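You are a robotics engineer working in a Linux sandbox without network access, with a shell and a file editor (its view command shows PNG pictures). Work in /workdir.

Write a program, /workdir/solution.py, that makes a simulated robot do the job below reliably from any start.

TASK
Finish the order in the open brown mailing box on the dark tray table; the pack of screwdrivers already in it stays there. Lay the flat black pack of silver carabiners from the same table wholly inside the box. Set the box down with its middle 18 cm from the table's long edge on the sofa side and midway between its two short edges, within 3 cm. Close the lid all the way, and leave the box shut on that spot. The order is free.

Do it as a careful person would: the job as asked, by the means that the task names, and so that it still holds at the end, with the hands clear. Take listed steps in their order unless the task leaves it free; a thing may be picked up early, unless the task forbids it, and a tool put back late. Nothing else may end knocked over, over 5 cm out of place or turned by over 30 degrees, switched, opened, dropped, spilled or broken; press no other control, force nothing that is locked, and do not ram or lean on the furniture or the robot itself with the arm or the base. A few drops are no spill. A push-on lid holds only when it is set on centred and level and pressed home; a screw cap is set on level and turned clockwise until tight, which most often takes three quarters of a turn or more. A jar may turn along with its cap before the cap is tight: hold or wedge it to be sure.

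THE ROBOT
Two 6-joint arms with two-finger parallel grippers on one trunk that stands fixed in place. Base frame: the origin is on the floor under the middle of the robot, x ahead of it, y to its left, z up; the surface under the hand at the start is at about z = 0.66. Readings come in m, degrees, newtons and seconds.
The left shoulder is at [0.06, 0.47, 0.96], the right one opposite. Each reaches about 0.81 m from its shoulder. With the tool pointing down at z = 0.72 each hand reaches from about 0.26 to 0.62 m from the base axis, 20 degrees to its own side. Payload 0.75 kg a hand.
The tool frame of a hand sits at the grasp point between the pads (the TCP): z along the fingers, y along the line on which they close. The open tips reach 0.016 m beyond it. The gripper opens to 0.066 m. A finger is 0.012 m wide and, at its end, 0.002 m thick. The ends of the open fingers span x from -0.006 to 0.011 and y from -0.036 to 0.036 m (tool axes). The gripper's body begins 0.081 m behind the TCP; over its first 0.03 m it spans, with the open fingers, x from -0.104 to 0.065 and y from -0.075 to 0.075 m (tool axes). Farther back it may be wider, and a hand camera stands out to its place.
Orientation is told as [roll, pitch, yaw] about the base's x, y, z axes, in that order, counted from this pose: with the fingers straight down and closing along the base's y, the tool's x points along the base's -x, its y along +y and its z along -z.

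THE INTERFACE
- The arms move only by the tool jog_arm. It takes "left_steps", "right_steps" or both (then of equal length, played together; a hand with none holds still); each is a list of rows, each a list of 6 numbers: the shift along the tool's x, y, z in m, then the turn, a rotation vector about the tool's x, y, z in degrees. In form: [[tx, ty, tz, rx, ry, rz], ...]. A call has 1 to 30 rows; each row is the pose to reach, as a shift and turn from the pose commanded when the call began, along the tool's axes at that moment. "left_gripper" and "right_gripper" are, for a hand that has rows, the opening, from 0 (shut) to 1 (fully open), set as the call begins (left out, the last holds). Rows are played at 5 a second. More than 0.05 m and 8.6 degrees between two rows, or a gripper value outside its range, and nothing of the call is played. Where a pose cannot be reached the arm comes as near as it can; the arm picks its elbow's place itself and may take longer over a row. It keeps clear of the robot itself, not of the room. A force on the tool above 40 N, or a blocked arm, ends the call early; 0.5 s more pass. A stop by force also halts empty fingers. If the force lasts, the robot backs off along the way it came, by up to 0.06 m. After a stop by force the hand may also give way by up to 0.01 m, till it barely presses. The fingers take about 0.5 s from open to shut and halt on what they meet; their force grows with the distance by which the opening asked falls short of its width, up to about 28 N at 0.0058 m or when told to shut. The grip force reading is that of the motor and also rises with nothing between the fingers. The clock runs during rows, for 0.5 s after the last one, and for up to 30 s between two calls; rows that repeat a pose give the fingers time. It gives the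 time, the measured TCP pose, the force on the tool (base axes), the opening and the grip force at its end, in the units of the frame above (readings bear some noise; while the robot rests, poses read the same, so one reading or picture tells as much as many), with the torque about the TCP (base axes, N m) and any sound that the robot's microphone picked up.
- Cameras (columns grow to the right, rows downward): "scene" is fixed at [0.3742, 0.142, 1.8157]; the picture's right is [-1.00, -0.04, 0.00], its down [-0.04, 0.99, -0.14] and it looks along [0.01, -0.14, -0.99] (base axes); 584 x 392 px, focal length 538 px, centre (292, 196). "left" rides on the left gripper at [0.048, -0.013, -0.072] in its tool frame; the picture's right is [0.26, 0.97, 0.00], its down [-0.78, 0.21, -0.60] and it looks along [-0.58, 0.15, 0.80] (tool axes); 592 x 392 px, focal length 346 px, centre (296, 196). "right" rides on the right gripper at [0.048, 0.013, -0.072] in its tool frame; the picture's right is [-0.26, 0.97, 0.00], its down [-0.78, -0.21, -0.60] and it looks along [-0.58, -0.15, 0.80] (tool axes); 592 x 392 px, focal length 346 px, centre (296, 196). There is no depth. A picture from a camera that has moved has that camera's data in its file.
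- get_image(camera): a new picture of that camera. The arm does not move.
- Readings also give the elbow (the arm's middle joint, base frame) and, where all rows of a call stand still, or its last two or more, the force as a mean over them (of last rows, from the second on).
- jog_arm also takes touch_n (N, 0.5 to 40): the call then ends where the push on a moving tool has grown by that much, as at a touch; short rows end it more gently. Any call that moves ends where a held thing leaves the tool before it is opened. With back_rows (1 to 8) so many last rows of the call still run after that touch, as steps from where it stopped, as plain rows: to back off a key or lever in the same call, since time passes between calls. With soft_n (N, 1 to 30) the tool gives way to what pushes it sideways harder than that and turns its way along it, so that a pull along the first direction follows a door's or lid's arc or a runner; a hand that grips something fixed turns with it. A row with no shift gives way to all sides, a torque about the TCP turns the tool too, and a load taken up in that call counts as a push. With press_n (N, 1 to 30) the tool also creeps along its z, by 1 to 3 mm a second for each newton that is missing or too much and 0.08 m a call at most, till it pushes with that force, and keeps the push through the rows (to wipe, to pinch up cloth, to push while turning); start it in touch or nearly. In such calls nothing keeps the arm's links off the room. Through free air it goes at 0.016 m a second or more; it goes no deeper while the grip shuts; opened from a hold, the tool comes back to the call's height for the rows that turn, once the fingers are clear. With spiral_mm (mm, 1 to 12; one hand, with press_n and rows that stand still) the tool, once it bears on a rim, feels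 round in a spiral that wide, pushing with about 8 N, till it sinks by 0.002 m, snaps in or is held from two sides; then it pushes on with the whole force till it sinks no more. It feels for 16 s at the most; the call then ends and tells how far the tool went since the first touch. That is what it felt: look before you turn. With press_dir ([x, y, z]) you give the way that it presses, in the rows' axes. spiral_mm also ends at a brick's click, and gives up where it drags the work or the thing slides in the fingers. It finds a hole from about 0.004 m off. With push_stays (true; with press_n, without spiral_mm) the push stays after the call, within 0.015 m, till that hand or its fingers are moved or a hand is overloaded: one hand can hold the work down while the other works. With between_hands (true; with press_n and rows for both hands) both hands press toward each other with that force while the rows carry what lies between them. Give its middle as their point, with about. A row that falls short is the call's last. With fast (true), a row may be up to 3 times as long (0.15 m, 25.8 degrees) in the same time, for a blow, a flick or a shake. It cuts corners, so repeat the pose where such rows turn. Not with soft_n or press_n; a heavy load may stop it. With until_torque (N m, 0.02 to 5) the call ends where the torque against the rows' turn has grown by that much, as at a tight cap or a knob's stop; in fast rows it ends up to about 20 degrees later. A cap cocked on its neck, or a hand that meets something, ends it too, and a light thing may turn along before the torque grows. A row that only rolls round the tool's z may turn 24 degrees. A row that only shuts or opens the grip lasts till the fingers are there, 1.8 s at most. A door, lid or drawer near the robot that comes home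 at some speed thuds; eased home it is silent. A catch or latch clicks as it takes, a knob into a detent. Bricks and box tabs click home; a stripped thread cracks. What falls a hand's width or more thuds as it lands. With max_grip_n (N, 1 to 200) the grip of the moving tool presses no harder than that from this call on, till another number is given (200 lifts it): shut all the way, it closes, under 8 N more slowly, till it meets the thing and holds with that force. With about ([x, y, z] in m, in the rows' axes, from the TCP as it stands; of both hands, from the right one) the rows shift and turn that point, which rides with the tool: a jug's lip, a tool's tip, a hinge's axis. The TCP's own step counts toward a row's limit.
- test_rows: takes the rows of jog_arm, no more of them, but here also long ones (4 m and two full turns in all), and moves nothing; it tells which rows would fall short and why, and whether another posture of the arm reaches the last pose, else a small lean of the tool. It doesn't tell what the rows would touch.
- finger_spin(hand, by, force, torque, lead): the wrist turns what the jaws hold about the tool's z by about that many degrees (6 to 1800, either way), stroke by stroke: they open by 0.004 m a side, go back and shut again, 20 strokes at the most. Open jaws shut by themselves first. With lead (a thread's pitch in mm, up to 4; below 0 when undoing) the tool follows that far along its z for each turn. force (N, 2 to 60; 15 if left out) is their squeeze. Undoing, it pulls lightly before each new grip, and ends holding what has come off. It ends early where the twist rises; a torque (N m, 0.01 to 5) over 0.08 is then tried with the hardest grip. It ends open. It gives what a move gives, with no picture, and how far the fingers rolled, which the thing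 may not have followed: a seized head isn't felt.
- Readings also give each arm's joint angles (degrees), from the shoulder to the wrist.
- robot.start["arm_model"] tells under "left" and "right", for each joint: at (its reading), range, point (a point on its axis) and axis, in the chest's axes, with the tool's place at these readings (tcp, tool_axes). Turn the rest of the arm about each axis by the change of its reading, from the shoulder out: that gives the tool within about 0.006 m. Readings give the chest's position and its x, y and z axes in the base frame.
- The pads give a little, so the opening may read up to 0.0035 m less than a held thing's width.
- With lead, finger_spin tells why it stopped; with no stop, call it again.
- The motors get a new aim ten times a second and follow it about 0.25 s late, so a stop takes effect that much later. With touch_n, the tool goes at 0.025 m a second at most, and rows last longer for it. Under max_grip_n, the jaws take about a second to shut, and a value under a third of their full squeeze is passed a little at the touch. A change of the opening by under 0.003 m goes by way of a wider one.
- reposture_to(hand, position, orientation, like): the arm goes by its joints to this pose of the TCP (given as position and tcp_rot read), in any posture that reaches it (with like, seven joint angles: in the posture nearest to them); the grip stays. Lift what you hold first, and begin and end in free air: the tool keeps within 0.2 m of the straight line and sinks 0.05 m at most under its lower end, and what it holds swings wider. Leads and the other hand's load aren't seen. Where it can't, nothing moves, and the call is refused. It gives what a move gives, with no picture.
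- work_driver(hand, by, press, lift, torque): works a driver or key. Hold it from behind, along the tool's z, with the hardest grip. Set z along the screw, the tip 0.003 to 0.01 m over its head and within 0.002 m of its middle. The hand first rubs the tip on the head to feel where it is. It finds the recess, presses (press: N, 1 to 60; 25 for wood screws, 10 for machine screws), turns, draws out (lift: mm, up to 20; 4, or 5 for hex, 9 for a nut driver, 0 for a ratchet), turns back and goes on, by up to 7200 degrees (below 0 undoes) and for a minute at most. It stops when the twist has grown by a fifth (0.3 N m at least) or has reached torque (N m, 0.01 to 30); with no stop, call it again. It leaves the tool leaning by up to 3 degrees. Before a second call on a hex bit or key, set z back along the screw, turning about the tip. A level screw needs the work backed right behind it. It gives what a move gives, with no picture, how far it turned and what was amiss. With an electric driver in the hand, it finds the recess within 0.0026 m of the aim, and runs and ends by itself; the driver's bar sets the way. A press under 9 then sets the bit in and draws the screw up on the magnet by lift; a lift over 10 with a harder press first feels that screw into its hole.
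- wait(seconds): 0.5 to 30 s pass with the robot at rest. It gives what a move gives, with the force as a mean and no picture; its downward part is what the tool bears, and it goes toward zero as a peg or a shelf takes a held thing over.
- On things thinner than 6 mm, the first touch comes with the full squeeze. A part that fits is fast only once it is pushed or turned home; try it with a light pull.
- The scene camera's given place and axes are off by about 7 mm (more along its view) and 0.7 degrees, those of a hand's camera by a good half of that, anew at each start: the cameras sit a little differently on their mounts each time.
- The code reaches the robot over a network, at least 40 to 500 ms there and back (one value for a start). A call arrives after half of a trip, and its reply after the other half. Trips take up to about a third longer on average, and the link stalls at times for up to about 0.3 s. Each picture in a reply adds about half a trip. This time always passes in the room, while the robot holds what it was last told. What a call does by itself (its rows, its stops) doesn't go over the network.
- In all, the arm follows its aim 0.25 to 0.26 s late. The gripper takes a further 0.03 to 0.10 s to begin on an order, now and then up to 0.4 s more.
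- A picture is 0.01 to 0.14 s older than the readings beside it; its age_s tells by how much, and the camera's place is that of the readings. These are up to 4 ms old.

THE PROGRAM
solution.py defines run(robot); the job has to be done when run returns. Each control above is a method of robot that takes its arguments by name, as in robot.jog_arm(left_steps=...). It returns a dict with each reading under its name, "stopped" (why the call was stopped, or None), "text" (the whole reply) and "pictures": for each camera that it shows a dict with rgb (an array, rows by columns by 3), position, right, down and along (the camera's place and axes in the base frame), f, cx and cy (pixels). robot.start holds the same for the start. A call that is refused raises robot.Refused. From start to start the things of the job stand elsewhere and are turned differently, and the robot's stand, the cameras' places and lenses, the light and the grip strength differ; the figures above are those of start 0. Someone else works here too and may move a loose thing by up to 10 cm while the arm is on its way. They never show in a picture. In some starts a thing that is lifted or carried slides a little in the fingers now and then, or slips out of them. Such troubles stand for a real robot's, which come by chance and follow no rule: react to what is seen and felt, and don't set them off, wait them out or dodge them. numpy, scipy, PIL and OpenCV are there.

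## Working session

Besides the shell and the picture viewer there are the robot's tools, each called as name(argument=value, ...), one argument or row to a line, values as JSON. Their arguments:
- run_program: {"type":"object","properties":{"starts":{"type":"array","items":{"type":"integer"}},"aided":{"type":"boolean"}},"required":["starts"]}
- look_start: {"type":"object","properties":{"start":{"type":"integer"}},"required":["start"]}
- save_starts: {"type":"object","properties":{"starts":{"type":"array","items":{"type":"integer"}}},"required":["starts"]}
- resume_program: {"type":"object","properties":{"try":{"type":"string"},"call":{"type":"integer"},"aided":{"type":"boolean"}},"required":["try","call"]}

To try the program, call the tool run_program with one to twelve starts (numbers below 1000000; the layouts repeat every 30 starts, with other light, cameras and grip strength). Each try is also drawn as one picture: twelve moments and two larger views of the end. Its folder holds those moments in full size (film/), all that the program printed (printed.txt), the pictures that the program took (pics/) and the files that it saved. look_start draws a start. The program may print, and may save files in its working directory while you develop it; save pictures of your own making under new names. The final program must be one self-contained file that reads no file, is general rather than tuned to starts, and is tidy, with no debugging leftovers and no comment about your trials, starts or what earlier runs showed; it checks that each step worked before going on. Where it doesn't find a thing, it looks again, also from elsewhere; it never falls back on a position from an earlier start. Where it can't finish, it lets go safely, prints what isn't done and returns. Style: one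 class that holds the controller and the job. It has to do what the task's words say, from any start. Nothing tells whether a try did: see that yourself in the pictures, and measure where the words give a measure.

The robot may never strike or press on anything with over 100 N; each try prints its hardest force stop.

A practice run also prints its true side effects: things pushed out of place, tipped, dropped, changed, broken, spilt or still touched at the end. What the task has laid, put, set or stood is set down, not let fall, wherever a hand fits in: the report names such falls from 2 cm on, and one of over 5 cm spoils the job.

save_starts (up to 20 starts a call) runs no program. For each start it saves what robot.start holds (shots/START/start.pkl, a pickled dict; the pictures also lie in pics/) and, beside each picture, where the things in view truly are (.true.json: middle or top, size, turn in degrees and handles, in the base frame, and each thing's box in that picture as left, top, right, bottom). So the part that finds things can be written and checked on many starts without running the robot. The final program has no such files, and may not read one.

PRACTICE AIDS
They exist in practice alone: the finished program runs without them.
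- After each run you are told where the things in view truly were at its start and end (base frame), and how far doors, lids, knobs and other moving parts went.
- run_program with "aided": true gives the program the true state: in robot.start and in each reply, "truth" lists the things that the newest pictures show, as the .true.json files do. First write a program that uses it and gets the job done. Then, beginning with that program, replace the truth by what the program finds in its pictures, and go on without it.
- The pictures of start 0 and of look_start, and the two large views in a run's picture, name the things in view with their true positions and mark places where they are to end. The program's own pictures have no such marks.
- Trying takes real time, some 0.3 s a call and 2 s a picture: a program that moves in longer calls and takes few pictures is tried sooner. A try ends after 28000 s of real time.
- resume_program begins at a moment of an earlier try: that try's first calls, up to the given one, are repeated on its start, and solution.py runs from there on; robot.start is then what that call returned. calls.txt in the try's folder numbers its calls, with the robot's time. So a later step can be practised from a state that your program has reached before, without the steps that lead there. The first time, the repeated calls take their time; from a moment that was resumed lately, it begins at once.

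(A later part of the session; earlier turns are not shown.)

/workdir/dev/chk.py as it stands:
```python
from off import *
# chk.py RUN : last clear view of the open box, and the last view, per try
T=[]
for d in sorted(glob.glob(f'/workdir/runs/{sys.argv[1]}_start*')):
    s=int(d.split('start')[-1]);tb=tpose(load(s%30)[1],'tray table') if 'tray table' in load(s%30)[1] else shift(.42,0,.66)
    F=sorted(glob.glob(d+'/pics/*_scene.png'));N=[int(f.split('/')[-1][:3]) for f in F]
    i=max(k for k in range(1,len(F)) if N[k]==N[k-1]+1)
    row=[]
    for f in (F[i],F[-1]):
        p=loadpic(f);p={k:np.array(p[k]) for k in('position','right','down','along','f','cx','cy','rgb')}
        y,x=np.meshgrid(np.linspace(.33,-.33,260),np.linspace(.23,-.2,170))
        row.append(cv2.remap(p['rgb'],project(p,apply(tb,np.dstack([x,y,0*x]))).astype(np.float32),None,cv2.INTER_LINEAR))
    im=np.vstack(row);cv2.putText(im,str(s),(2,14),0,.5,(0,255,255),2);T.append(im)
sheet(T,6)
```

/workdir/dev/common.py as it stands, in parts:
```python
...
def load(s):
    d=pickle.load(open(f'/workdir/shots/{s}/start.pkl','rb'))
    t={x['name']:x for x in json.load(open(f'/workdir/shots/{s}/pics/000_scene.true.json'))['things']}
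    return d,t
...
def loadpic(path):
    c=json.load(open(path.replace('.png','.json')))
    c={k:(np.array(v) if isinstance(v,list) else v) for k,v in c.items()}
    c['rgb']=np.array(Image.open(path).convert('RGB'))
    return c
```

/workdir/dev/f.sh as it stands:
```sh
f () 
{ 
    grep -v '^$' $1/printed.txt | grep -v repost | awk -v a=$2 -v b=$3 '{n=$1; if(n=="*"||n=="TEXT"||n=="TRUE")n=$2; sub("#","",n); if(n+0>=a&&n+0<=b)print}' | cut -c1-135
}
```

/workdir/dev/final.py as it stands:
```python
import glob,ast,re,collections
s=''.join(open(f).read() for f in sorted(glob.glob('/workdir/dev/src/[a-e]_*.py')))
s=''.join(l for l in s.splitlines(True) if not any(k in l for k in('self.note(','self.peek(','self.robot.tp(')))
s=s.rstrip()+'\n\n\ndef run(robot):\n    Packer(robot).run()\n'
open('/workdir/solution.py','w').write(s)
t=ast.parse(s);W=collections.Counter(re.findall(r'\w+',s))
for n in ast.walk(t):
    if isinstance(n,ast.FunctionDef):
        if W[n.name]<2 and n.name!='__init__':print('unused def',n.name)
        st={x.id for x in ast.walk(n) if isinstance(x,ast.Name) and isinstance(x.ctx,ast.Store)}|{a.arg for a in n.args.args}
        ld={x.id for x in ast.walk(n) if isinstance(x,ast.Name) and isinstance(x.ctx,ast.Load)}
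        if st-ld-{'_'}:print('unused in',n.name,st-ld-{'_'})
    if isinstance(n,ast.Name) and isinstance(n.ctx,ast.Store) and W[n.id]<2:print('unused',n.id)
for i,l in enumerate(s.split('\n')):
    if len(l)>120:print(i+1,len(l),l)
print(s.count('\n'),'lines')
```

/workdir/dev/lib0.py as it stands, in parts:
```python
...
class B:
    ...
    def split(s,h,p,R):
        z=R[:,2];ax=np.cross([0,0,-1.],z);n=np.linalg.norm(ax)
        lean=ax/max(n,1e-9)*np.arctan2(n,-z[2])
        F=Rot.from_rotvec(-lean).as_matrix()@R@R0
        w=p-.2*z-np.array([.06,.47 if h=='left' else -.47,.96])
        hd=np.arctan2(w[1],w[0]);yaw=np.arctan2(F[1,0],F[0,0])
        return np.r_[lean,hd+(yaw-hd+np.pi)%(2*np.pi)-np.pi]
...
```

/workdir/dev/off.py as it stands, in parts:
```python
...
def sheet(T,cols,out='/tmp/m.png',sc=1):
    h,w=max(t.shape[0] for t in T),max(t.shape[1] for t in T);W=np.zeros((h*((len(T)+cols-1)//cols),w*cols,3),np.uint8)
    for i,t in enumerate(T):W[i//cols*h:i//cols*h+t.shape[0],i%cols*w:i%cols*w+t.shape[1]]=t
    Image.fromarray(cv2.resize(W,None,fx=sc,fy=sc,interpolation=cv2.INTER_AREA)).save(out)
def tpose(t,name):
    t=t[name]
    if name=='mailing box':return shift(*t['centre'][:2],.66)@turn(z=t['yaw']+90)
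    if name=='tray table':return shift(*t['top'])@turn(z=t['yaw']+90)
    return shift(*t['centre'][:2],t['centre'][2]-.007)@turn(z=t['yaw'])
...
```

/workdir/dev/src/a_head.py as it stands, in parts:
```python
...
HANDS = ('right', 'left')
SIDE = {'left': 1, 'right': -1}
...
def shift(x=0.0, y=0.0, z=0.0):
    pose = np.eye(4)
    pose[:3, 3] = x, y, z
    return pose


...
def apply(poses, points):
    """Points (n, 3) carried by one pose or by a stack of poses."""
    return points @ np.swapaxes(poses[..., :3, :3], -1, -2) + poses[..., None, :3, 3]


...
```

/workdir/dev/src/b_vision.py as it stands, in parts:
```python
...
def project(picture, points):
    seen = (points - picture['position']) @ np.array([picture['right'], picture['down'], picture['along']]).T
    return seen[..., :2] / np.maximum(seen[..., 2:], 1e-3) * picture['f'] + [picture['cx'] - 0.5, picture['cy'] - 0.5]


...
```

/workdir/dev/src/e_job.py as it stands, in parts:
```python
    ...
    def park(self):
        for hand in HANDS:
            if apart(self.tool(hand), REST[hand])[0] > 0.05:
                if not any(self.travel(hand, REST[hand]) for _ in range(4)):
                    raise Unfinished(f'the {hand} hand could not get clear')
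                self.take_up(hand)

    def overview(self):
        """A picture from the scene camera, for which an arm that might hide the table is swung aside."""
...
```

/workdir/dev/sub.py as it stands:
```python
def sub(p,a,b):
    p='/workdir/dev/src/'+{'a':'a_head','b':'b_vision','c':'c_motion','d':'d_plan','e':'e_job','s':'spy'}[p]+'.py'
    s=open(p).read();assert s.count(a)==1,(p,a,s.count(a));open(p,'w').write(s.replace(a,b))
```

run_program(
  starts=[1061,1451,1661,1361,1421,1301,1481,1511],
)

```text
start 1061: the program ran to its end; ended at 521 s after 214 calls; force stops 0; side effects: none; picture: runs/039_start1061/film.png
truly, at the start (base frame, m): carabiner pack middle [0.276, 0.165, 0.667], turned -132.0 degrees; mailing box middle [0.325, 0.407, 0.704], turned -45.0 degrees; tray table top [0.252, 0.323, 0.66], turned -45.0 degrees; mailing box lid middle [0.403, 0.485, 0.855], turned to 100.0 degrees (shut 0.0, open 100.0); screwdriver pack middle [0.324, 0.406, 0.678], turned 45.0 degrees
truly, at the end (base frame, m): carabiner pack middle [0.305, 0.286, 0.699], turned -136.0 degrees; mailing box middle [0.268, 0.333, 0.704], turned -46.0 degrees; mailing box lid middle [0.257, 0.323, 0.748], turned to -0.0 degrees (shut 0.0, open 100.0); blue-cord bungee jar middle [0.375, -0.862, 0.907], turned -45.0 degrees; strapped blue-cord bungee bundle middle [0.375, -0.862, 0.894], turned 43.0 degrees
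truly, parts that move: mailing box lid turns from 0 (shut) to 100 (open) degrees: 100 at the start, -0 to 100 on the way, -0 at the end

start 1451: the program ran to its end; ended at 672 s after 260 calls; force stops 0; side effects: none; picture: runs/039_start1451/film.png
truly, at the start (base frame, m): carabiner pack middle [0.276, 0.165, 0.667], turned -132.0 degrees; mailing box middle [0.325, 0.407, 0.704], turned -45.0 degrees; tray table top [0.252, 0.323, 0.66], turned -45.0 degrees; mailing box lid middle [0.403, 0.485, 0.855], turned to 100.0 degrees (shut 0.0, open 100.0); screwdriver pack middle [0.324, 0.406, 0.678], turned 45.0 degrees
truly, at the end (base frame, m): carabiner pack middle [0.31, 0.281, 0.699], turned -137.0 degrees; mailing box middle [0.275, 0.328, 0.704], turned -47.0 degrees; mailing box lid middle [0.264, 0.318, 0.748], turned to 0.0 degrees (shut 0.0, open 100.0); blue-cord bungee jar middle [0.375, -0.862, 0.907], turned -45.0 degrees; strapped blue-cord bungee bundle middle [0.375, -0.862, 0.894], turned 43.0 degrees
truly, parts that move: mailing box lid turns from 0 (shut) to 100 (open) degrees: 100 at the start, -0 to 100 on the way, 0 at the end

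start 1661: the program ran to its end; ended at 555 s after 226 calls; force stops 0; side effects: none; picture: runs/039_start1661/film.png
truly, at the start (base frame, m): carabiner pack middle [0.276, 0.165, 0.667], turned -132.0 degrees; mailing box middle [0.325, 0.407, 0.704], turned -45.0 degrees; tray table top [0.252, 0.323, 0.66], turned -45.0 degrees; mailing box lid middle [0.403, 0.485, 0.855], turned to 100.0 degrees (shut 0.0, open 100.0); tape measure card middle [0.548, -0.689, 0.806], turned -45.0 degrees; tape measure middle [0.514, -0.722, 0.822], turned -45.0 degrees; tape measure middle [0.656, -0.581, 0.822], turned -45.0 degrees; tape measure card middle [0.689, -0.548, 0.806], turned -45.0 degrees; screwdriver pack middle [0.324, 0.406, 0.678], turned 45.0 degrees
truly, at the end (base frame, m): carabiner pack middle [0.3, 0.288, 0.699], turned -139.0 degrees; mailing box middle [0.267, 0.336, 0.704], turned -48.0 degrees; mailing box lid middle [0.256, 0.326, 0.748], turned to 0.0 degrees (shut 0.0, open 100.0); blue-cord bungee jar middle [0.375, -0.862, 0.907], turned -45.0 degrees; strapped blue-cord bungee bundle middle [0.375, -0.862, 0.894], turned 43.0 degrees
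truly, parts that move: mailing box lid turns from 0 (shut) to 100 (open) degrees: 100 at the start, -0 to 100 on the way, 0 at the end

start 1361: the program ran to its end; ended at 596 s after 244 calls; force stops 0; side effects: none; picture: runs/039_start1361/film.png
truly, at the start (base frame, m): carabiner pack middle [0.276, 0.165, 0.667], turned -132.0 degrees; mailing box middle [0.325, 0.407, 0.704], turned -45.0 degrees; tray table top [0.252, 0.323, 0.66], turned -45.0 degrees; mailing box lid middle [0.403, 0.485, 0.855], turned to 100.0 degrees (shut 0.0, open 100.0); tape measure card middle [0.548, -0.689, 0.806], turned -45.0 degrees; tape measure middle [0.514, -0.722, 0.822], turned -45.0 degrees; tape measure middle [0.656, -0.581, 0.822], turned -45.0 degrees; tape measure card middle [0.689, -0.548, 0.806], turned -45.0 degrees; screwdriver pack middle [0.324, 0.406, 0.678], turned 45.0 degrees
truly, at the end (base frame, m): carabiner pack middle [0.306, 0.284, 0.699], turned -138.0 degrees; mailing box middle [0.271, 0.332, 0.704], turned -47.0 degrees; mailing box lid middle [0.261, 0.322, 0.748], turned to -0.0 degrees (shut 0.0, open 100.0); blue-cord bungee jar middle [0.375, -0.862, 0.907], turned -45.0 degrees; strapped blue-cord bungee bundle middle [0.375, -0.862, 0.894], turned 43.0 degrees
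truly, parts that move: mailing box lid turns from 0 (shut) to 100 (open) degrees: 100 at the start, -0 to 100 on the way, -0 at the end

start 1421: the program ran to its end; ended at 538 s after 222 calls; force stops 0; side effects: none; picture: runs/039_start1421/film.png
truly, at the start (base frame, m): carabiner pack middle [0.276, 0.165, 0.667], turned -132.0 degrees; mailing box middle [0.325, 0.407, 0.704], turned -45.0 degrees; tray table top [0.252, 0.323, 0.66], turned -45.0 degrees; mailing box lid middle [0.403, 0.485, 0.855], turned to 100.0 degrees (shut 0.0, open 100.0); screwdriver pack middle [0.324, 0.406, 0.678], turned 45.0 degrees
truly, at the end (base frame, m): carabiner pack middle [0.298, 0.298, 0.699], turned -139.0 degrees; mailing box middle [0.266, 0.338, 0.704], turned -48.0 degrees; mailing box lid middle [0.255, 0.329, 0.748], turned to 0.0 degrees (shut 0.0, open 100.0); blue-cord bungee jar middle [0.375, -0.862, 0.907], turned -45.0 degrees; strapped blue-cord bungee bundle middle [0.375, -0.862, 0.894], turned 43.0 degrees
truly, parts that move: mailing box lid turns from 0 (shut) to 100 (open) degrees: 100 at the start, -0 to 100 on the way, 0 at the end

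start 1301: the program ran to its end; ended at 554 s after 212 calls; force stops 0; side effects: none; picture: runs/039_start1301/film.png
truly, at the start (base frame, m): carabiner pack middle [0.276, 0.165, 0.667], turned -132.0 degrees; mailing box middle [0.325, 0.407, 0.704], turned -45.0 degrees; tray table top [0.252, 0.323, 0.66], turned -45.0 degrees; mailing box lid middle [0.403, 0.485, 0.855], turned to 100.0 degrees (shut 0.0, open 100.0)
truly, at the end (base frame, m): carabiner pack middle [0.297, 0.292, 0.699], turned -137.0 degrees; mailing box middle [0.268, 0.333, 0.704], turned -47.0 degrees; mailing box lid middle [0.258, 0.323, 0.748], turned to 0.0 degrees (shut 0.0, open 100.0); blue-cord bungee jar middle [0.375, -0.862, 0.907], turned -45.0 degrees; strapped blue-cord bungee bundle middle [0.375, -0.862, 0.894], turned 43.0 degrees
truly, parts that move: mailing box lid turns from 0 (shut) to 100 (open) degrees: 100 at the start, -0 to 100 on the way, 0 at the end

start 1481: the program ran to its end; ended at 712 s after 257 calls; force stops 0; side effects: none; picture: runs/039_start1481/film.png
truly, at the start (base frame, m): carabiner pack middle [0.276, 0.165, 0.667], turned -132.0 degrees; mailing box middle [0.325, 0.407, 0.704], turned -45.0 degrees; tray table top [0.252, 0.323, 0.66], turned -45.0 degrees; mailing box lid middle [0.403, 0.485, 0.855], turned to 100.0 degrees (shut 0.0, open 100.0); tape measure card middle [0.548, -0.689, 0.806], turned -45.0 degrees; tape measure middle [0.514, -0.722, 0.822], turned -45.0 degrees; tape measure middle [0.656, -0.581, 0.822], turned -45.0 degrees; tape measure card middle [0.689, -0.548, 0.806], turned -45.0 degrees
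truly, at the end (base frame, m): carabiner pack middle [0.294, 0.304, 0.699], turned -138.0 degrees; mailing box middle [0.271, 0.335, 0.704], turned -47.0 degrees; mailing box lid middle [0.26, 0.325, 0.748], turned to -0.0 degrees (shut 0.0, open 100.0); blue-cord bungee jar middle [0.375, -0.862, 0.907], turned -45.0 degrees; strapped blue-cord bungee bundle middle [0.375, -0.862, 0.894], turned 43.0 degrees
truly, parts that move: mailing box lid turns from 0 (shut) to 100 (open) degrees: 100 at the start, -0 to 100 on the way, -0 at the end

start 1511: the program ran to its end; ended at 709 s after 245 calls; force stops 0; side effects: none; picture: runs/039_start1511/film.png
truly, at the start (base frame, m): carabiner pack middle [0.276, 0.165, 0.667], turned -132.0 degrees; mailing box middle [0.325, 0.407, 0.704], turned -45.0 degrees; tray table top [0.252, 0.323, 0.66], turned -45.0 degrees; mailing box lid middle [0.403, 0.485, 0.855], turned to 100.0 degrees (shut 0.0, open 100.0); tape measure card middle [0.548, -0.689, 0.806], turned -45.0 degrees; tape measure middle [0.514, -0.722, 0.822], turned -45.0 degrees; tape measure middle [0.656, -0.581, 0.822], turned -45.0 degrees; tape measure card middle [0.689, -0.548, 0.806], turned -45.0 degrees
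truly, at the end (base frame, m): carabiner pack middle [0.301, 0.293, 0.699], turned -138.0 degrees; mailing box middle [0.264, 0.339, 0.704], turned -47.0 degrees; mailing box lid middle [0.254, 0.329, 0.748], turned to 0.0 degrees (shut 0.0, open 100.0); blue-cord bungee jar middle [0.375, -0.862, 0.907], turned -45.0 degrees; strapped blue-cord bungee bundle middle [0.375, -0.862, 0.894], turned 43.0 degrees
truly, parts that move: mailing box lid turns from 0 (shut) to 100 (open) degrees: 100 at the start, -0 to 100 on the way, 0 at the end
```

```bash
cd /workdir/dev; python3 s.py 039; python3 chk.py 039
```

```text
1061 drag17:l2 o8 lay36:l Yl-100 lay50:l Yl-100 lay67:l Xl+20 lay84:l o7 a a Xl-59 Yl-38 lid !159 thud p92 p92 Yl+110 Xl-40 Yl+36 Xl-29 | b0.31 p0.62 s0.54
1301 drag17:l2 o10 lay37:l Yl-100 lay54:l Xl+20 lay71:l o8 a a Xl-54 Yl-36 Yl-11 lid !157 thud p92 p92 Yl+110 Xl-36 Yl+35 Xl-30 | b0.57 p0.60 s0.55
1361 drag17:l2 drag32:l5 o12 lay55:l Yl-100 lay69:l Yl-100 lay86:l Xl+20 lay103:l o10 a a Xl-56 Yl-36 Xl+11 lid !189 thud p92 p93 Yl+102 Xl-41 Yl+34 Xl-29 | b0.39 p0.61 s0.54
1421 drag17:l2 o6 lay36:l Yl-100 lay50:l Yl-100 lay67:l Xl+20 lay84:l o6 a a Xl-59 Yl-38 lid !159 thud p92 p92 Yl+112 Xl-44 Xl-28 Yl+27 Yl+27 | b0.37 p0.60 s0.52
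1451 drag17:l2 drag40:l10 drag62:l12 drag75:l4 o3 lay96:l Yl-100 lay113:l Xl+20 lay130:l o8 a a Xl-57 Yl-52 lid !205 thud p92 p93 Yl+112 Xl-40 Xl-23 Yl+22 | b0.33 p0.52 s0.49
1481 drag17:l2 o22 drag35:l4 o22 lay57:l Yl-120 lay74:l Xl+20 lay91:l Xl+20 lay108:l o29 a a Xl-33 Xl+27 Yl-20 lid !194 thud p92 p92 Yl+118 Xl-68 Yl+47 Yl+47 Xl-34 | b0.64 p0.60 s0.54
1511 drag17:l2 drag31:l5 o15 lay51:l Yl-100 lay68:l Xl+20 lay85:l o20 a a Xl-71 Yl-49 Yl-10 Yl+17 lid p93 p93 Yl+101 Xl-46 Xl-23 Yl+20 Yl+20 | b0.52 p0.55 s0.54
1661 drag17:l2 o17 lay36:l Yl-120 lay53:l Yl+40 lay70:l Xl+20 lay87:l o14 a Xl-48 Yl-37 Xl+14 lid !171 thud p92 p93 Yl+98 Xl-43 Xl-30 Yl+30 | b0.36 p0.61 s0.56Traceback (most recent call last):
  File "/workdir/dev/chk.py", line 7, in <module>
    i=max(k for k in range(1,len(F)) if N[k]==N[k-1]+1)
ValueError: max() iterable argument is empty
```

View /tmp/m.png

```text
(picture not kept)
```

```bash
cd /workdir/dev; cat chk.py; . ./f.sh; f ../runs/039_start1451 9 96 | grep -v "0.24 0.5\|0.635"; head -30 ../runs/039_start1451/calls.txt | cut -c1-150 | tail -8; f ../runs/039_start1481 9 26 | grep '^\*'
```

```text
from off import *
# chk.py RUN : last clear view of the open box, and the last view, per try
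T=[]
for d in sorted(glob.glob(f'/workdir/runs/{sys.argv[1]}_start*')):
    s=int(d.split('start')[-1]);tb=tpose(load(s%30)[1],'tray table') if 'tray table' in load(s%30)[1] else shift(.42,0,.66)
    F=sorted(glob.glob(d+'/pics/*_scene.png'));N=[int(f.split('/')[-1][:3]) for f in F]
    i=max(k for k in range(1,len(F)) if N[k]==N[k-1]+1)
    row=[]
    for f in (F[i],F[-1]):
        p=loadpic(f);p={k:np.array(p[k]) for k in('position','right','down','along','f','cx','cy','rgb')}
        y,x=np.meshgrid(np.linspace(.33,-.33,260),np.linspace(.23,-.2,170))
        row.append(cv2.remap(p['rgb'],project(p,apply(tb,np.dstack([x,y,0*x]))).astype(np.float32),None,cv2.INTER_LINEAR))
    im=np.vstack(row);cv2.putText(im,str(s),(2,14),0,.5,(0,255,255),2);T.append(im)
sheet(T,6)
* 11 table [0.252 0.328 0.651 y45 t0] 0.871 0.654 
* 14 box [0.328 0.411 0.660 y44 t0] 0.584 0.689 
* 17 pack [0.284 0.169 0.653 y-132 t3] 0.677 0.693 
* 17 step right [-0.125 -0.226 0.000 y147 t0] [-0.093 -0.130 0.000 y-177 t0] 0.078 
* 17 drag 1.619 left [-0.046 0.007 0.016 y-90 t180] 24 24 
  #19 t48 left to [0.265 0.245 0.776] err mm [-1.6  2.1 -2.3] 0.7 deg F [1.9, -1.0, 7.1] op 0.0509 
* 20 sight [0.279 0.173 0.656 y-130 t3] 0.562 0.475 left 
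  #21 t52 left to [0.316 0.203 0.706] err mm [ 0.7 -0.4  1.4] 0.1 deg F [-7.0, 5.5, 7.1] op 0.0509 
* 22 sight [0.218 0.189 0.639 y-128 t4] 0.657 0.090 left 
  #23 t59 left to [0.317 0.202 0.748] err mm [-1.7  2.8 -5.5] 0.6 deg F [7.6, -8.6, -11.2] op 0.0509 
* 28 box [0.329 0.411 0.660 y44 t0] 0.585 0.689 
* 31 pack [0.229 0.195 0.621 y-130 t5] 0.604 0.287 
* 34 pack [0.228 0.195 0.624 y-130 t3] 0.610 0.283 
  #35 t93 right to [ 0.24 -0.17  1.1 ] err mm [ 0.9  0.3 -2.3] 0.5 deg F [-9.0, -11.8, -10.2] op 0.0659 
* 37 pack [0.158 0.238 0.674 y-129 t5] 0.698 0.278 
  #38 t104 left to [0.24 0.17 1.1 ] err mm [-0.1  3.5  0.1] 0.1 deg F [-8.7, 12.1, -9.4] op 0.0659 
* 40 pack [0.216 0.193 0.663 y-133 t1] 0.691 0.653 
* 40 step right [-0.125 -0.226 0.000 y147 t0] [-0.122 -0.066 0.000 y-178 t0] 0.066 
* 40 drag 9.878 left [-0.050 0.075 0.016 y-90 t170] 8 28 
  #42 t117 left to [0.306 0.179 0.698] err mm [-0.5 -4.5 -3.1] 0.3 deg F [-5.3, 6.5, 8.2] op 0.0 
  #44 t123 left to [0.291 0.14  0.68 ] err mm [ 5.9 -5.5  0.3] 1.2 deg F [-4.3, 10.5, 10.1] op 0.0 
  #45 t125 left to [0.296 0.134 0.72 ] err mm [ 0.4 -5.8 -2.7] 0.7 deg F [6.4, -7.5, -11.5] op 0.0 
* 50 box [0.328 0.411 0.660 y44 t0] 0.585 0.689 
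* 53 pack [0.230 0.187 0.620 y-133 t3] 0.601 0.289 
* 56 pack [0.229 0.187 0.622 y-133 t2] 0.608 0.285 
  #57 t159 right to [ 0.24 -0.17  1.1 ] err mm [-2.1 -0.  -0.1] 0.2 deg F [-8.1, -12.7, -9.3] op 0.0659 
* 59 pack [0.157 0.225 0.677 y-130 t6] 0.645 0.363 
  #60 t169 left to [0.24 0.17 1.1 ] err mm [-3.  -0.1  2.2] 0.4 deg F [-8.5, 12.0, -9.4] op 0.0659 
* 62 pack [0.209 0.200 0.662 y-137 t5] 0.673 0.694 
* 62 step right [-0.125 -0.226 0.000 y147 t0] [-0.122 -0.057 0.000 y179 t0] 0.061 
* 62 drag 12.073 left [-0.050 0.075 0.016 y-90 t170] 8 17 
  #64 t183 left to [0.297 0.18  0.698] err mm [-0.1  0.2  2.7] 0.5 deg F [3.0, -1.9, 5.7] op 0.0 
  #66 t189 left to [0.343 0.103 0.682] err mm [ 0.2 -0.4 -1.9] 0.3 deg F [-8.1, 12.9, 12.8] op 0.0 
  #67 t190 left to [0.343 0.103 0.72 ] err mm [ 3.1 -8.3  5. ] 1.5 deg F [8.6, -9.6, -11.3] op 0.0 
* 72 box [0.329 0.411 0.660 y44 t0] 0.585 0.689 
* 75 pack [0.264 0.126 0.663 y-144 t3] 0.655 0.604 
* 75 step right [-0.125 -0.226 0.000 y147 t0] [-0.135 -0.148 0.000 y171 t0] 0.027 
* 75 drag 4.117 left [0.005 0.021 0.016 y-90 t180] 9 9 
  #77 t219 left to [0.273 0.106 0.776] err mm [-2.2 -1.6 -2.4] 1.3 deg F [1.6, -1.7, 6.4] op 0.0458 
* 78 sight [0.261 0.128 0.658 y-142 t3] 0.615 0.341 left 
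  #79 t222 left to [0.271 0.106 0.708] err mm [-3.1 -1.3 -0.8] 1.4 deg F [-6.4, 10.6, 5.4] op 0.0458 
  #80 t223 left to [0.271 0.106 0.708] err mm [-2.2 -2.8 -0.4] 1.5 deg F [-6.5, 10.8, 4.7] op 0.0458 
  #81 t224 left to [0.271 0.106 0.708] err mm [-3.3 -0.8  0.1] 1.4 deg F [-5.4, 7.4, 0.6] op 0.0458 
* 82 sight [0.264 0.128 0.658 y-142 t3] 0.647 0.297 left 
  #83 t226 left to [0.274 0.107 0.69 ] err mm [ 0.4 -0.8  1.4] 0.3 deg F [-5.7, 8.6, 8.6] op 0.0458 
* 83 offset [ 0.0002  0.0019 -0.0026] 
  #84 t228 left to [0.274 0.108 0.676] err mm [ 1.  -1.8  4.1] 0.4 deg F [-2.2, 3.3, 13.8] op 0.0456 
  #86 t232 left to [0.328 0.055 0.68 ] err mm [-3.   1.4  0.5] 0.5 deg F [-12.2, 13.9, 10.3] op 0.0327 
  #88 t236 left to [0.326 0.056 0.721] err mm [-0.2  1.7  0. ] 0.1 deg F [8.3, -14.0, -10.5] op 0.0458 
* 93 box [0.328 0.411 0.660 y44 t0] 0.585 0.689 
* 96 pack [0.321 0.079 0.668 y-168 t4] 0.608 0.961 
* 96 step right [-0.125 -0.226 0.000 y147 t0] [-0.127 -0.224 0.000 y147 t0] -0.026 
* 96 lay 3.954 left (0.02, np.float64(-0.1)) 
* 96 shove 1.494 left 1 -0.100 
23 58.6 s jog_arm
24 63.7 s jog_arm
25 64.6 s reposture_to
26 67.1 s jog_arm
27 67.2 s get_image
28 69.2 s reposture_to
29 72.8 s jog_arm
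30 73.0 s get_image
* 11 table [0.263 0.314 0.660 y44 t0] 0.754 0.703 
* 14 box [0.314 0.396 0.660 y44 t0] 0.687 0.747 
* 17 pack [0.262 0.158 0.655 y-132 t5] 0.732 0.840 
* 17 step right [-0.125 -0.226 0.000 y147 t0] [-0.094 -0.129 0.000 y-176 t0] 0.078 
* 17 drag 1.606 left [-0.046 0.007 0.016 y-90 t180] 24 24 
* 20 sight [0.277 0.172 0.658 y-130 t3] 0.611 0.483 left 
* 23 sight [0.279 0.168 0.660 y-129 t3] 0.675 0.284 left 
* 26 offset [ 0.0164  0.0139 -0.001 ] 
```

```bash
cd /workdir/dev; python3 - <<'E' && ./mk.sh j1.py
from sub import sub
sub('e','''then one from each hand."""
        self.park()
        for _ in range(2):
            yield self.overview()
        for hand in HANDS:
''','''then one from each hand, the nearer first."""
        self.park()
        for _ in range(2):
            yield self.overview()
        for hand in sorted(HANDS, key=lambda hand: -SIDE[hand] * self.table[1, 3]):
''')
sub('e','''        if score < 0.23 or share < 0.4:''','''        if score < 0.23 or share < (0.25 if score > 0.5 else 0.4):''')
E
cat > chk.py <<'E'
from off import *
# chk.py RUN : last clear view of the open box, and the last view, per try
T=[]
for d in sorted(glob.glob(f'/workdir/runs/{sys.argv[1]}_start*')):
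    s=int(d.split('start')[-1]);tb=tpose(load(s%30)[1],'tray table') if 'tray table' in load(s%30)[1] else shift(.42,0,.66)
    F=sorted(glob.glob(d+'/pics/*_scene.png'));N=[int(f.split('/')[-1][:3]) for f in F]
    C={int(l.split()[0]):l.split()[3] for l in open(d+'/calls.txt') if l[0].isdigit()}
    i=max(k for k in range(1,len(F)) if N[k]==N[k-1]+1 or (N[k]==N[k-1]+3 and C[N[k-1]+1]=='reposture_to'))
    row=[]
    for f in (F[i],F[-1]):
        p=loadpic(f);p={k:np.array(p[k]) for k in('position','right','down','along','f','cx','cy','rgb')}
        y,x=np.meshgrid(np.linspace(.33,-.33,260),np.linspace(.23,-.2,170))
        row.append(cv2.remap(p['rgb'],project(p,apply(tb,np.dstack([x,y,0*x]))).astype(np.float32),None,cv2.INTER_LINEAR))
    im=np.vstack(row);cv2.putText(im,str(s),(2,14),0,.5,(0,255,255),2);T.append(im)
sheet(T,6 if len(T)>8 else 4)
E
python3 chk.py 039
```

```text
Traceback (most recent call last):
  File "/workdir/dev/chk.py", line 8, in <module>
    i=max(k for k in range(1,len(F)) if N[k]==N[k-1]+1 or (N[k]==N[k-1]+3 and C[N[k-1]+1]=='reposture_to'))
ValueError: max() iterable argument is empty
```

View /tmp/m.png

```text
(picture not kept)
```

```bash
cd /workdir/dev; ls ../runs/039_start1061/pics/*.png | xargs -n1 basename | tr '\n' ' '; grep get_image ../runs/039_start1061/calls.txt | cut -d' ' -f1 | tr '\n' ' '
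python3 - <<'E'
s=open('chk.py').read()
s=s.replace("""    i=max(k for k in range(1,len(F)) if N[k]==N[k-1]+1 or""","""    A=[f for f in sorted(glob.glob(d+'/pics/*.png')) if '/000_' not in f];G=[n for n in C if C[n]=='get_image'];assert len(A)==len(G)
    F=F[1:];N=[G[A.index(f)] for f in F]
    i=max(k for k in range(1,len(F)) if N[k]==N[k-1]+1 or""")
open('chk.py','w').write(s)
E
python3 chk.py 039 && echo ok
```

```text
000_left.png 000_right.png 000_scene.png 004_right.png 007_left.png 012_scene.png 017_scene.png 021_scene.png 026_left.png 029_left.png 042_scene.png 046_scene.png 051_scene.png 056_scene.png 059_scene.png 062_scene.png 067_scene.png 076_scene.png 079_scene.png 082_scene.png 087_scene.png 095_scene.png 098_scene.png 101_scene.png 106_right.png 107_scene.png 116_left.png 126_scene.png 128_scene.png 138_scene.png 141_scene.png 145_scene.png 153_scene.png 157_scene.png 165_scene.png 168_scene.png 172_scene.png 179_scene.png 195_scene.png 199_scene.png 206_scene.png 210_scene.png 217_scene.png 221_scene.png 228_scene.png 232_scene.png 239_scene.png 3 6 9 13 16 20 22 32 35 39 43 46 49 53 60 63 66 70 77 80 83 87 88 96 104 106 115 118 122 129 133 140 143 147 154 169 173 180 184 191 195 202 206 213 ok
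```

View /tmp/m.png

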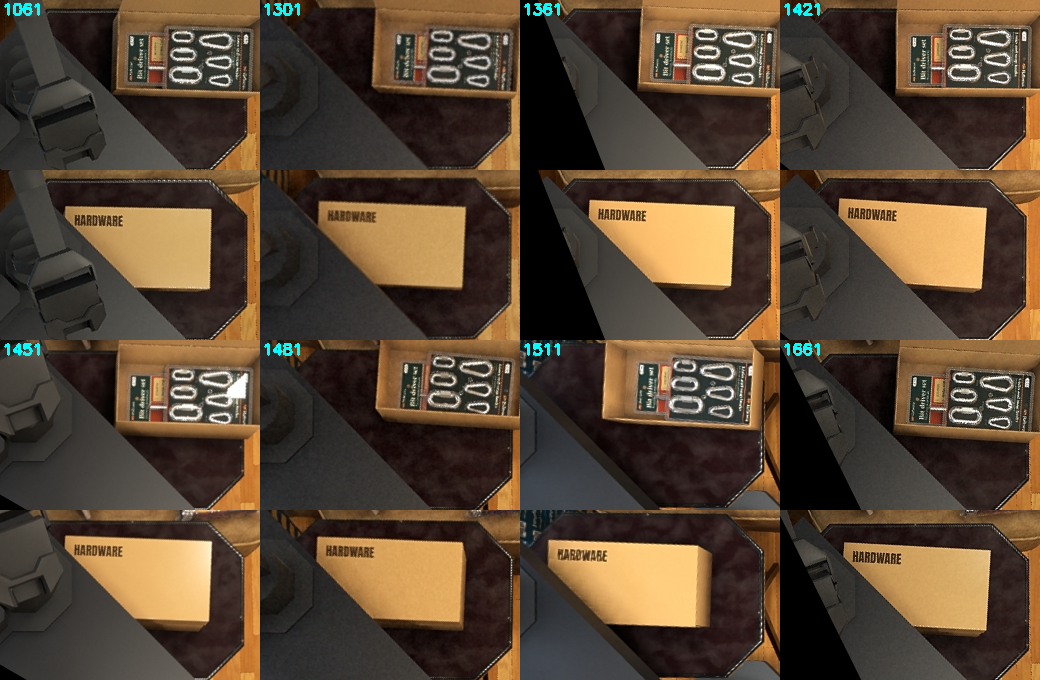

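```bash
cd /workdir/dev; python3 final.py && cp ../solution.py final_v2.py && python3 -c "import ast;ast.parse(open('/workdir/solution.py').read())"; grep -n "print(\|open(\|note\|peek" ../solution.py
```

```text
1132 lines
1031:        """Slide the box along one of its axes, and note by how much the push fell short."""
1126:            print(f'Stopped: {reason}. Not done: {"; ".join(open_items)}.')
```

run_program(
  starts=[2010,2011,2012,2013,2014,2015,2016,2017,2018,2019,2020,2021],
)

```text
start 2010: the program ran to its end; ended at 269 s after 93 calls; force stops 0; side effects: none; picture: runs/040_start2010/film.png
truly, at the start (base frame, m): carabiner pack middle [0.283, -0.104, 0.667], turned -92.0 degrees; mailing box middle [0.51, 0.017, 0.704], turned -90.0 degrees; tray table top [0.407, 0.0, 0.66], turned -90.0 degrees; mailing box lid middle [0.62, 0.017, 0.855], turned to 100.0 degrees (shut 0.0, open 100.0); screwdriver pack middle [0.508, 0.017, 0.678], turned 0.0 degrees
truly, at the end (base frame, m): mailing box middle [0.427, 0.012, 0.704], turned -85.0 degrees; mailing box lid middle [0.413, 0.011, 0.748], turned to -0.0 degrees (shut 0.0, open 100.0)
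truly, parts that move: mailing box lid turns from 0 (shut) to 100 (open) degrees: 100 at the start, -0 to 100 on the way, -0 at the end

start 2011: the program ran to its end; ended at 274 s after 100 calls; force stops 0; side effects: none; picture: runs/040_start2011/film.png
truly, at the start (base frame, m): carabiner pack middle [0.299, -0.149, 0.667], turned -177.0 degrees; mailing box middle [0.496, 0.016, 0.704], turned -90.0 degrees; tray table top [0.407, 0.0, 0.66], turned -90.0 degrees; mailing box lid middle [0.606, 0.016, 0.855], turned to 100.0 degrees (shut 0.0, open 100.0); screwdriver pack middle [0.494, 0.016, 0.678], turned 0.0 degrees
truly, at the end (base frame, m): mailing box middle [0.433, -0.002, 0.704], turned -93.0 degrees; mailing box lid middle [0.418, -0.002, 0.748], turned to -0.0 degrees (shut 0.0, open 100.0)
truly, parts that move: mailing box lid turns from 0 (shut) to 100 (open) degrees: 100 at the start, -0 to 100 on the way, -0 at the end

start 2012: the program ran to its end; ended at 282 s after 95 calls; force stops 0; side effects: none; picture: runs/040_start2012/film.png
truly, at the start (base frame, m): carabiner pack middle [0.265, -0.057, 0.667], turned 4.0 degrees; mailing box middle [0.477, 0.056, 0.704], turned -90.0 degrees; tray table top [0.407, 0.05, 0.66], turned -90.0 degrees; mailing box lid middle [0.587, 0.056, 0.855], turned to 100.0 degrees (shut 0.0, open 100.0); screwdriver pack middle [0.475, 0.056, 0.678], turned 0.0 degrees
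truly, at the end (base frame, m): carabiner pack middle [0.43, -0.009, 0.699], turned -1.0 degrees; mailing box middle [0.432, 0.051, 0.704], turned -91.0 degrees; mailing box lid middle [0.417, 0.051, 0.748], turned to -0.0 degrees (shut 0.0, open 100.0)
truly, parts that move: mailing box lid turns from 0 (shut) to 100 (open) degrees: 100 at the start, -0 to 100 on the way, -0 at the end

start 2013: the program ran to its end; ended at 253 s after 96 calls; force stops 0; side effects: none; picture: runs/040_start2013/film.png
truly, at the start (base frame, m): carabiner pack middle [0.295, -0.072, 0.667], turned -14.0 degrees; mailing box middle [0.53, 0.03, 0.704], turned -90.0 degrees; tray table top [0.407, 0.05, 0.66], turned -90.0 degrees; mailing box lid middle [0.64, 0.03, 0.855], turned to 100.0 degrees (shut 0.0, open 100.0)
truly, at the end (base frame, m): carabiner pack middle [0.426, -0.015, 0.699], turned 0.0 degrees; mailing box middle [0.432, 0.045, 0.704], turned -90.0 degrees; mailing box lid middle [0.417, 0.045, 0.748], turned to -0.0 degrees (shut 0.0, open 100.0)
truly, parts that move: mailing box lid turns from 0 (shut) to 100 (open) degrees: 100 at the start, -0 to 100 on the way, -0 at the end

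start 2014: the program ran to its end; ended at 231 s after 84 calls; force stops 0; side effects: none; picture: runs/040_start2014/film.png
truly, at the start (base frame, m): carabiner pack middle [0.285, 0.056, 0.667], turned -12.0 degrees; mailing box middle [0.493, -0.004, 0.704], turned -90.0 degrees; tray table top [0.407, 0.0, 0.66], turned -90.0 degrees; mailing box lid middle [0.603, -0.004, 0.855], turned to 100.0 degrees (shut 0.0, open 100.0); screwdriver pack middle [0.491, -0.004, 0.678], turned 0.0 degrees
truly, at the end (base frame, m): carabiner pack middle [0.424, -0.064, 0.699], turned -2.0 degrees; mailing box middle [0.429, -0.006, 0.704], turned -93.0 degrees; tray table top [0.407, 0.0, 0.66], turned -90.0 degrees; mailing box lid middle [0.414, -0.005, 0.748], turned to -0.0 degrees (shut 0.0, open 100.0)
truly, parts that move: mailing box lid turns from 0 (shut) to 100 (open) degrees: 100 at the start, -0 to 100 on the way, -0 at the end

start 2015: the program ran to its end; ended at 286 s after 105 calls; force stops 0; side effects: none; picture: runs/040_start2015/film.png
truly, at the start (base frame, m): carabiner pack middle [0.344, -0.142, 0.667], turned 14.0 degrees; mailing box middle [0.568, -0.054, 0.704], turned -90.0 degrees; tray table top [0.457, -0.05, 0.66], turned -90.0 degrees; mailing box lid middle [0.678, -0.054, 0.855], turned to 100.0 degrees (shut 0.0, open 100.0)
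truly, at the end (base frame, m): carabiner pack middle [0.48, -0.103, 0.699], turned 3.0 degrees; mailing box middle [0.479, -0.043, 0.704], turned -87.0 degrees; tray table top [0.457, -0.05, 0.66], turned -90.0 degrees; mailing box lid middle [0.465, -0.044, 0.748], turned to -0.0 degrees (shut 0.0, open 100.0)
truly, parts that move: mailing box lid turns from 0 (shut) to 100 (open) degrees: 100 at the start, -0 to 100 on the way, -0 at the end

start 2016: the program ran to its end; ended at 314 s after 105 calls; force stops 0; side effects: none; picture: runs/040_start2016/film.png
truly, at the start (base frame, m): carabiner pack middle [0.268, 0.012, 0.667], turned 172.0 degrees; mailing box middle [0.474, 0.019, 0.704], turned -90.0 degrees; tray table top [0.407, 0.0, 0.66], turned -90.0 degrees; mailing box lid middle [0.584, 0.019, 0.855], turned to 100.0 degrees (shut 0.0, open 100.0)
truly, at the end (base frame, m): mailing box middle [0.436, -0.008, 0.704], turned -94.0 degrees; mailing box lid middle [0.421, -0.007, 0.748], turned to -0.0 degrees (shut 0.0, open 100.0)
truly, parts that move: mailing box lid turns from 0 (shut) to 100 (open) degrees: 100 at the start, -0 to 100 on the way, -0 at the end

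start 2017: the program ran to its end; ended at 285 s after 94 calls; force stops 0; side effects: none; picture: runs/040_start2017/film.png
truly, at the start (base frame, m): carabiner pack middle [0.288, -0.07, 0.667], turned 167.0 degrees; mailing box middle [0.514, -0.033, 0.704], turned -90.0 degrees; tray table top [0.407, -0.05, 0.66], turned -90.0 degrees; mailing box lid middle [0.624, -0.033, 0.855], turned to 100.0 degrees (shut 0.0, open 100.0); screwdriver pack middle [0.512, -0.033, 0.678], turned 0.0 degrees
truly, at the end (base frame, m): mailing box middle [0.431, -0.045, 0.704], turned -91.0 degrees; mailing box lid middle [0.416, -0.045, 0.748], turned to -0.0 degrees (shut 0.0, open 100.0)
truly, parts that move: mailing box lid turns from 0 (shut) to 100 (open) degrees: 100 at the start, -0 to 100 on the way, -0 at the end

start 2018: the program ran to its end; ended at 308 s after 114 calls; force stops 0; side effects: none; picture: runs/040_start2018/film.png
truly, at the start (base frame, m): carabiner pack middle [0.288, -0.027, 0.667], turned -16.0 degrees; mailing box middle [0.543, -0.044, 0.704], turned -90.0 degrees; tray table top [0.407, -0.05, 0.66], turned -90.0 degrees; mailing box lid middle [0.653, -0.044, 0.855], turned to 100.0 degrees (shut 0.0, open 100.0); screwdriver pack middle [0.541, -0.044, 0.678], turned 0.0 degrees
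truly, at the end (base frame, m): carabiner pack middle [0.432, -0.111, 0.699], turned -1.0 degrees; mailing box middle [0.432, -0.051, 0.704], turned -91.0 degrees; tray table top [0.407, -0.05, 0.66], turned -90.0 degrees; mailing box lid middle [0.417, -0.05, 0.748], turned to -0.0 degrees (shut 0.0, open 100.0)
truly, parts that move: mailing box lid turns from 0 (shut) to 100 (open) degrees: 100 at the start, -0 to 100 on the way, -0 at the end

start 2019: the program ran to its end; ended at 260 s after 88 calls; force stops 0; side effects: none; picture: runs/040_start2019/film.png
truly, at the start (base frame, m): carabiner pack middle [0.313, -0.047, 0.667], turned -179.0 degrees; mailing box middle [0.528, -0.042, 0.704], turned -90.0 degrees; tray table top [0.457, -0.05, 0.66], turned -90.0 degrees; mailing box lid middle [0.638, -0.042, 0.855], turned to 100.0 degrees (shut 0.0, open 100.0); screwdriver pack middle [0.526, -0.042, 0.678], turned 0.0 degrees
truly, at the end (base frame, m): mailing box middle [0.476, -0.041, 0.704], turned -90.0 degrees; mailing box lid middle [0.462, -0.041, 0.748], turned to -0.0 degrees (shut 0.0, open 100.0)
truly, parts that move: mailing box lid turns from 0 (shut) to 100 (open) degrees: 100 at the start, -0 to 100 on the way, -0 at the end

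start 2020: the program ran to its end; ended at 273 s after 101 calls; force stops 0; side effects: none; picture: runs/040_start2020/film.png
truly, at the start (base frame, m): carabiner pack middle [0.301, -0.056, 0.667], turned -9.0 degrees; mailing box middle [0.506, 0.035, 0.704], turned -90.0 degrees; tray table top [0.407, 0.05, 0.66], turned -90.0 degrees; mailing box lid middle [0.616, 0.035, 0.855], turned to 100.0 degrees (shut 0.0, open 100.0); screwdriver pack middle [0.504, 0.035, 0.678], turned 0.0 degrees
truly, at the end (base frame, m): carabiner pack middle [0.436, -0.018, 0.699], turned 8.0 degrees; mailing box middle [0.431, 0.042, 0.704], turned -82.0 degrees; tray table top [0.407, 0.05, 0.66], turned -90.0 degrees; mailing box lid middle [0.416, 0.04, 0.748], turned to -0.0 degrees (shut 0.0, open 100.0)
truly, parts that move: mailing box lid turns from 0 (shut) to 100 (open) degrees: 100 at the start, -0 to 100 on the way, -0 at the end

start 2021: the program ran to its end; ended at 502 s after 200 calls; force stops 0; side effects: none; picture: runs/040_start2021/film.png
truly, at the start (base frame, m): carabiner pack middle [0.276, 0.165, 0.667], turned -132.0 degrees; mailing box middle [0.325, 0.407, 0.704], turned -45.0 degrees; tray table top [0.252, 0.323, 0.66], turned -45.0 degrees; mailing box lid middle [0.403, 0.485, 0.855], turned to 100.0 degrees (shut 0.0, open 100.0); tape measure card middle [0.548, -0.689, 0.806], turned -45.0 degrees; tape measure middle [0.514, -0.722, 0.822], turned -45.0 degrees; tape measure middle [0.656, -0.581, 0.822], turned -45.0 degrees; tape measure card middle [0.689, -0.548, 0.806], turned -45.0 degrees; screwdriver pack middle [0.324, 0.406, 0.678], turned 45.0 degrees
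truly, at the end (base frame, m): carabiner pack middle [0.304, 0.292, 0.699], turned -137.0 degrees; mailing box middle [0.267, 0.338, 0.704], turned -46.0 degrees; mailing box lid middle [0.257, 0.328, 0.748], turned to 0.0 degrees (shut 0.0, open 100.0); blue-cord bungee jar middle [0.375, -0.862, 0.907], turned -45.0 degrees; strapped blue-cord bungee bundle middle [0.375, -0.862, 0.894], turned 43.0 degrees
truly, parts that move: mailing box lid turns from 0 (shut) to 100 (open) degrees: 100 at the start, 0 to 100 on the way, 0 at the end
```

```bash
cd /workdir/dev; wc -c ../runs/040_*/printed.txt | tail -1; python3 chk.py 040 && echo ok
```

```text
0 total
ok
```

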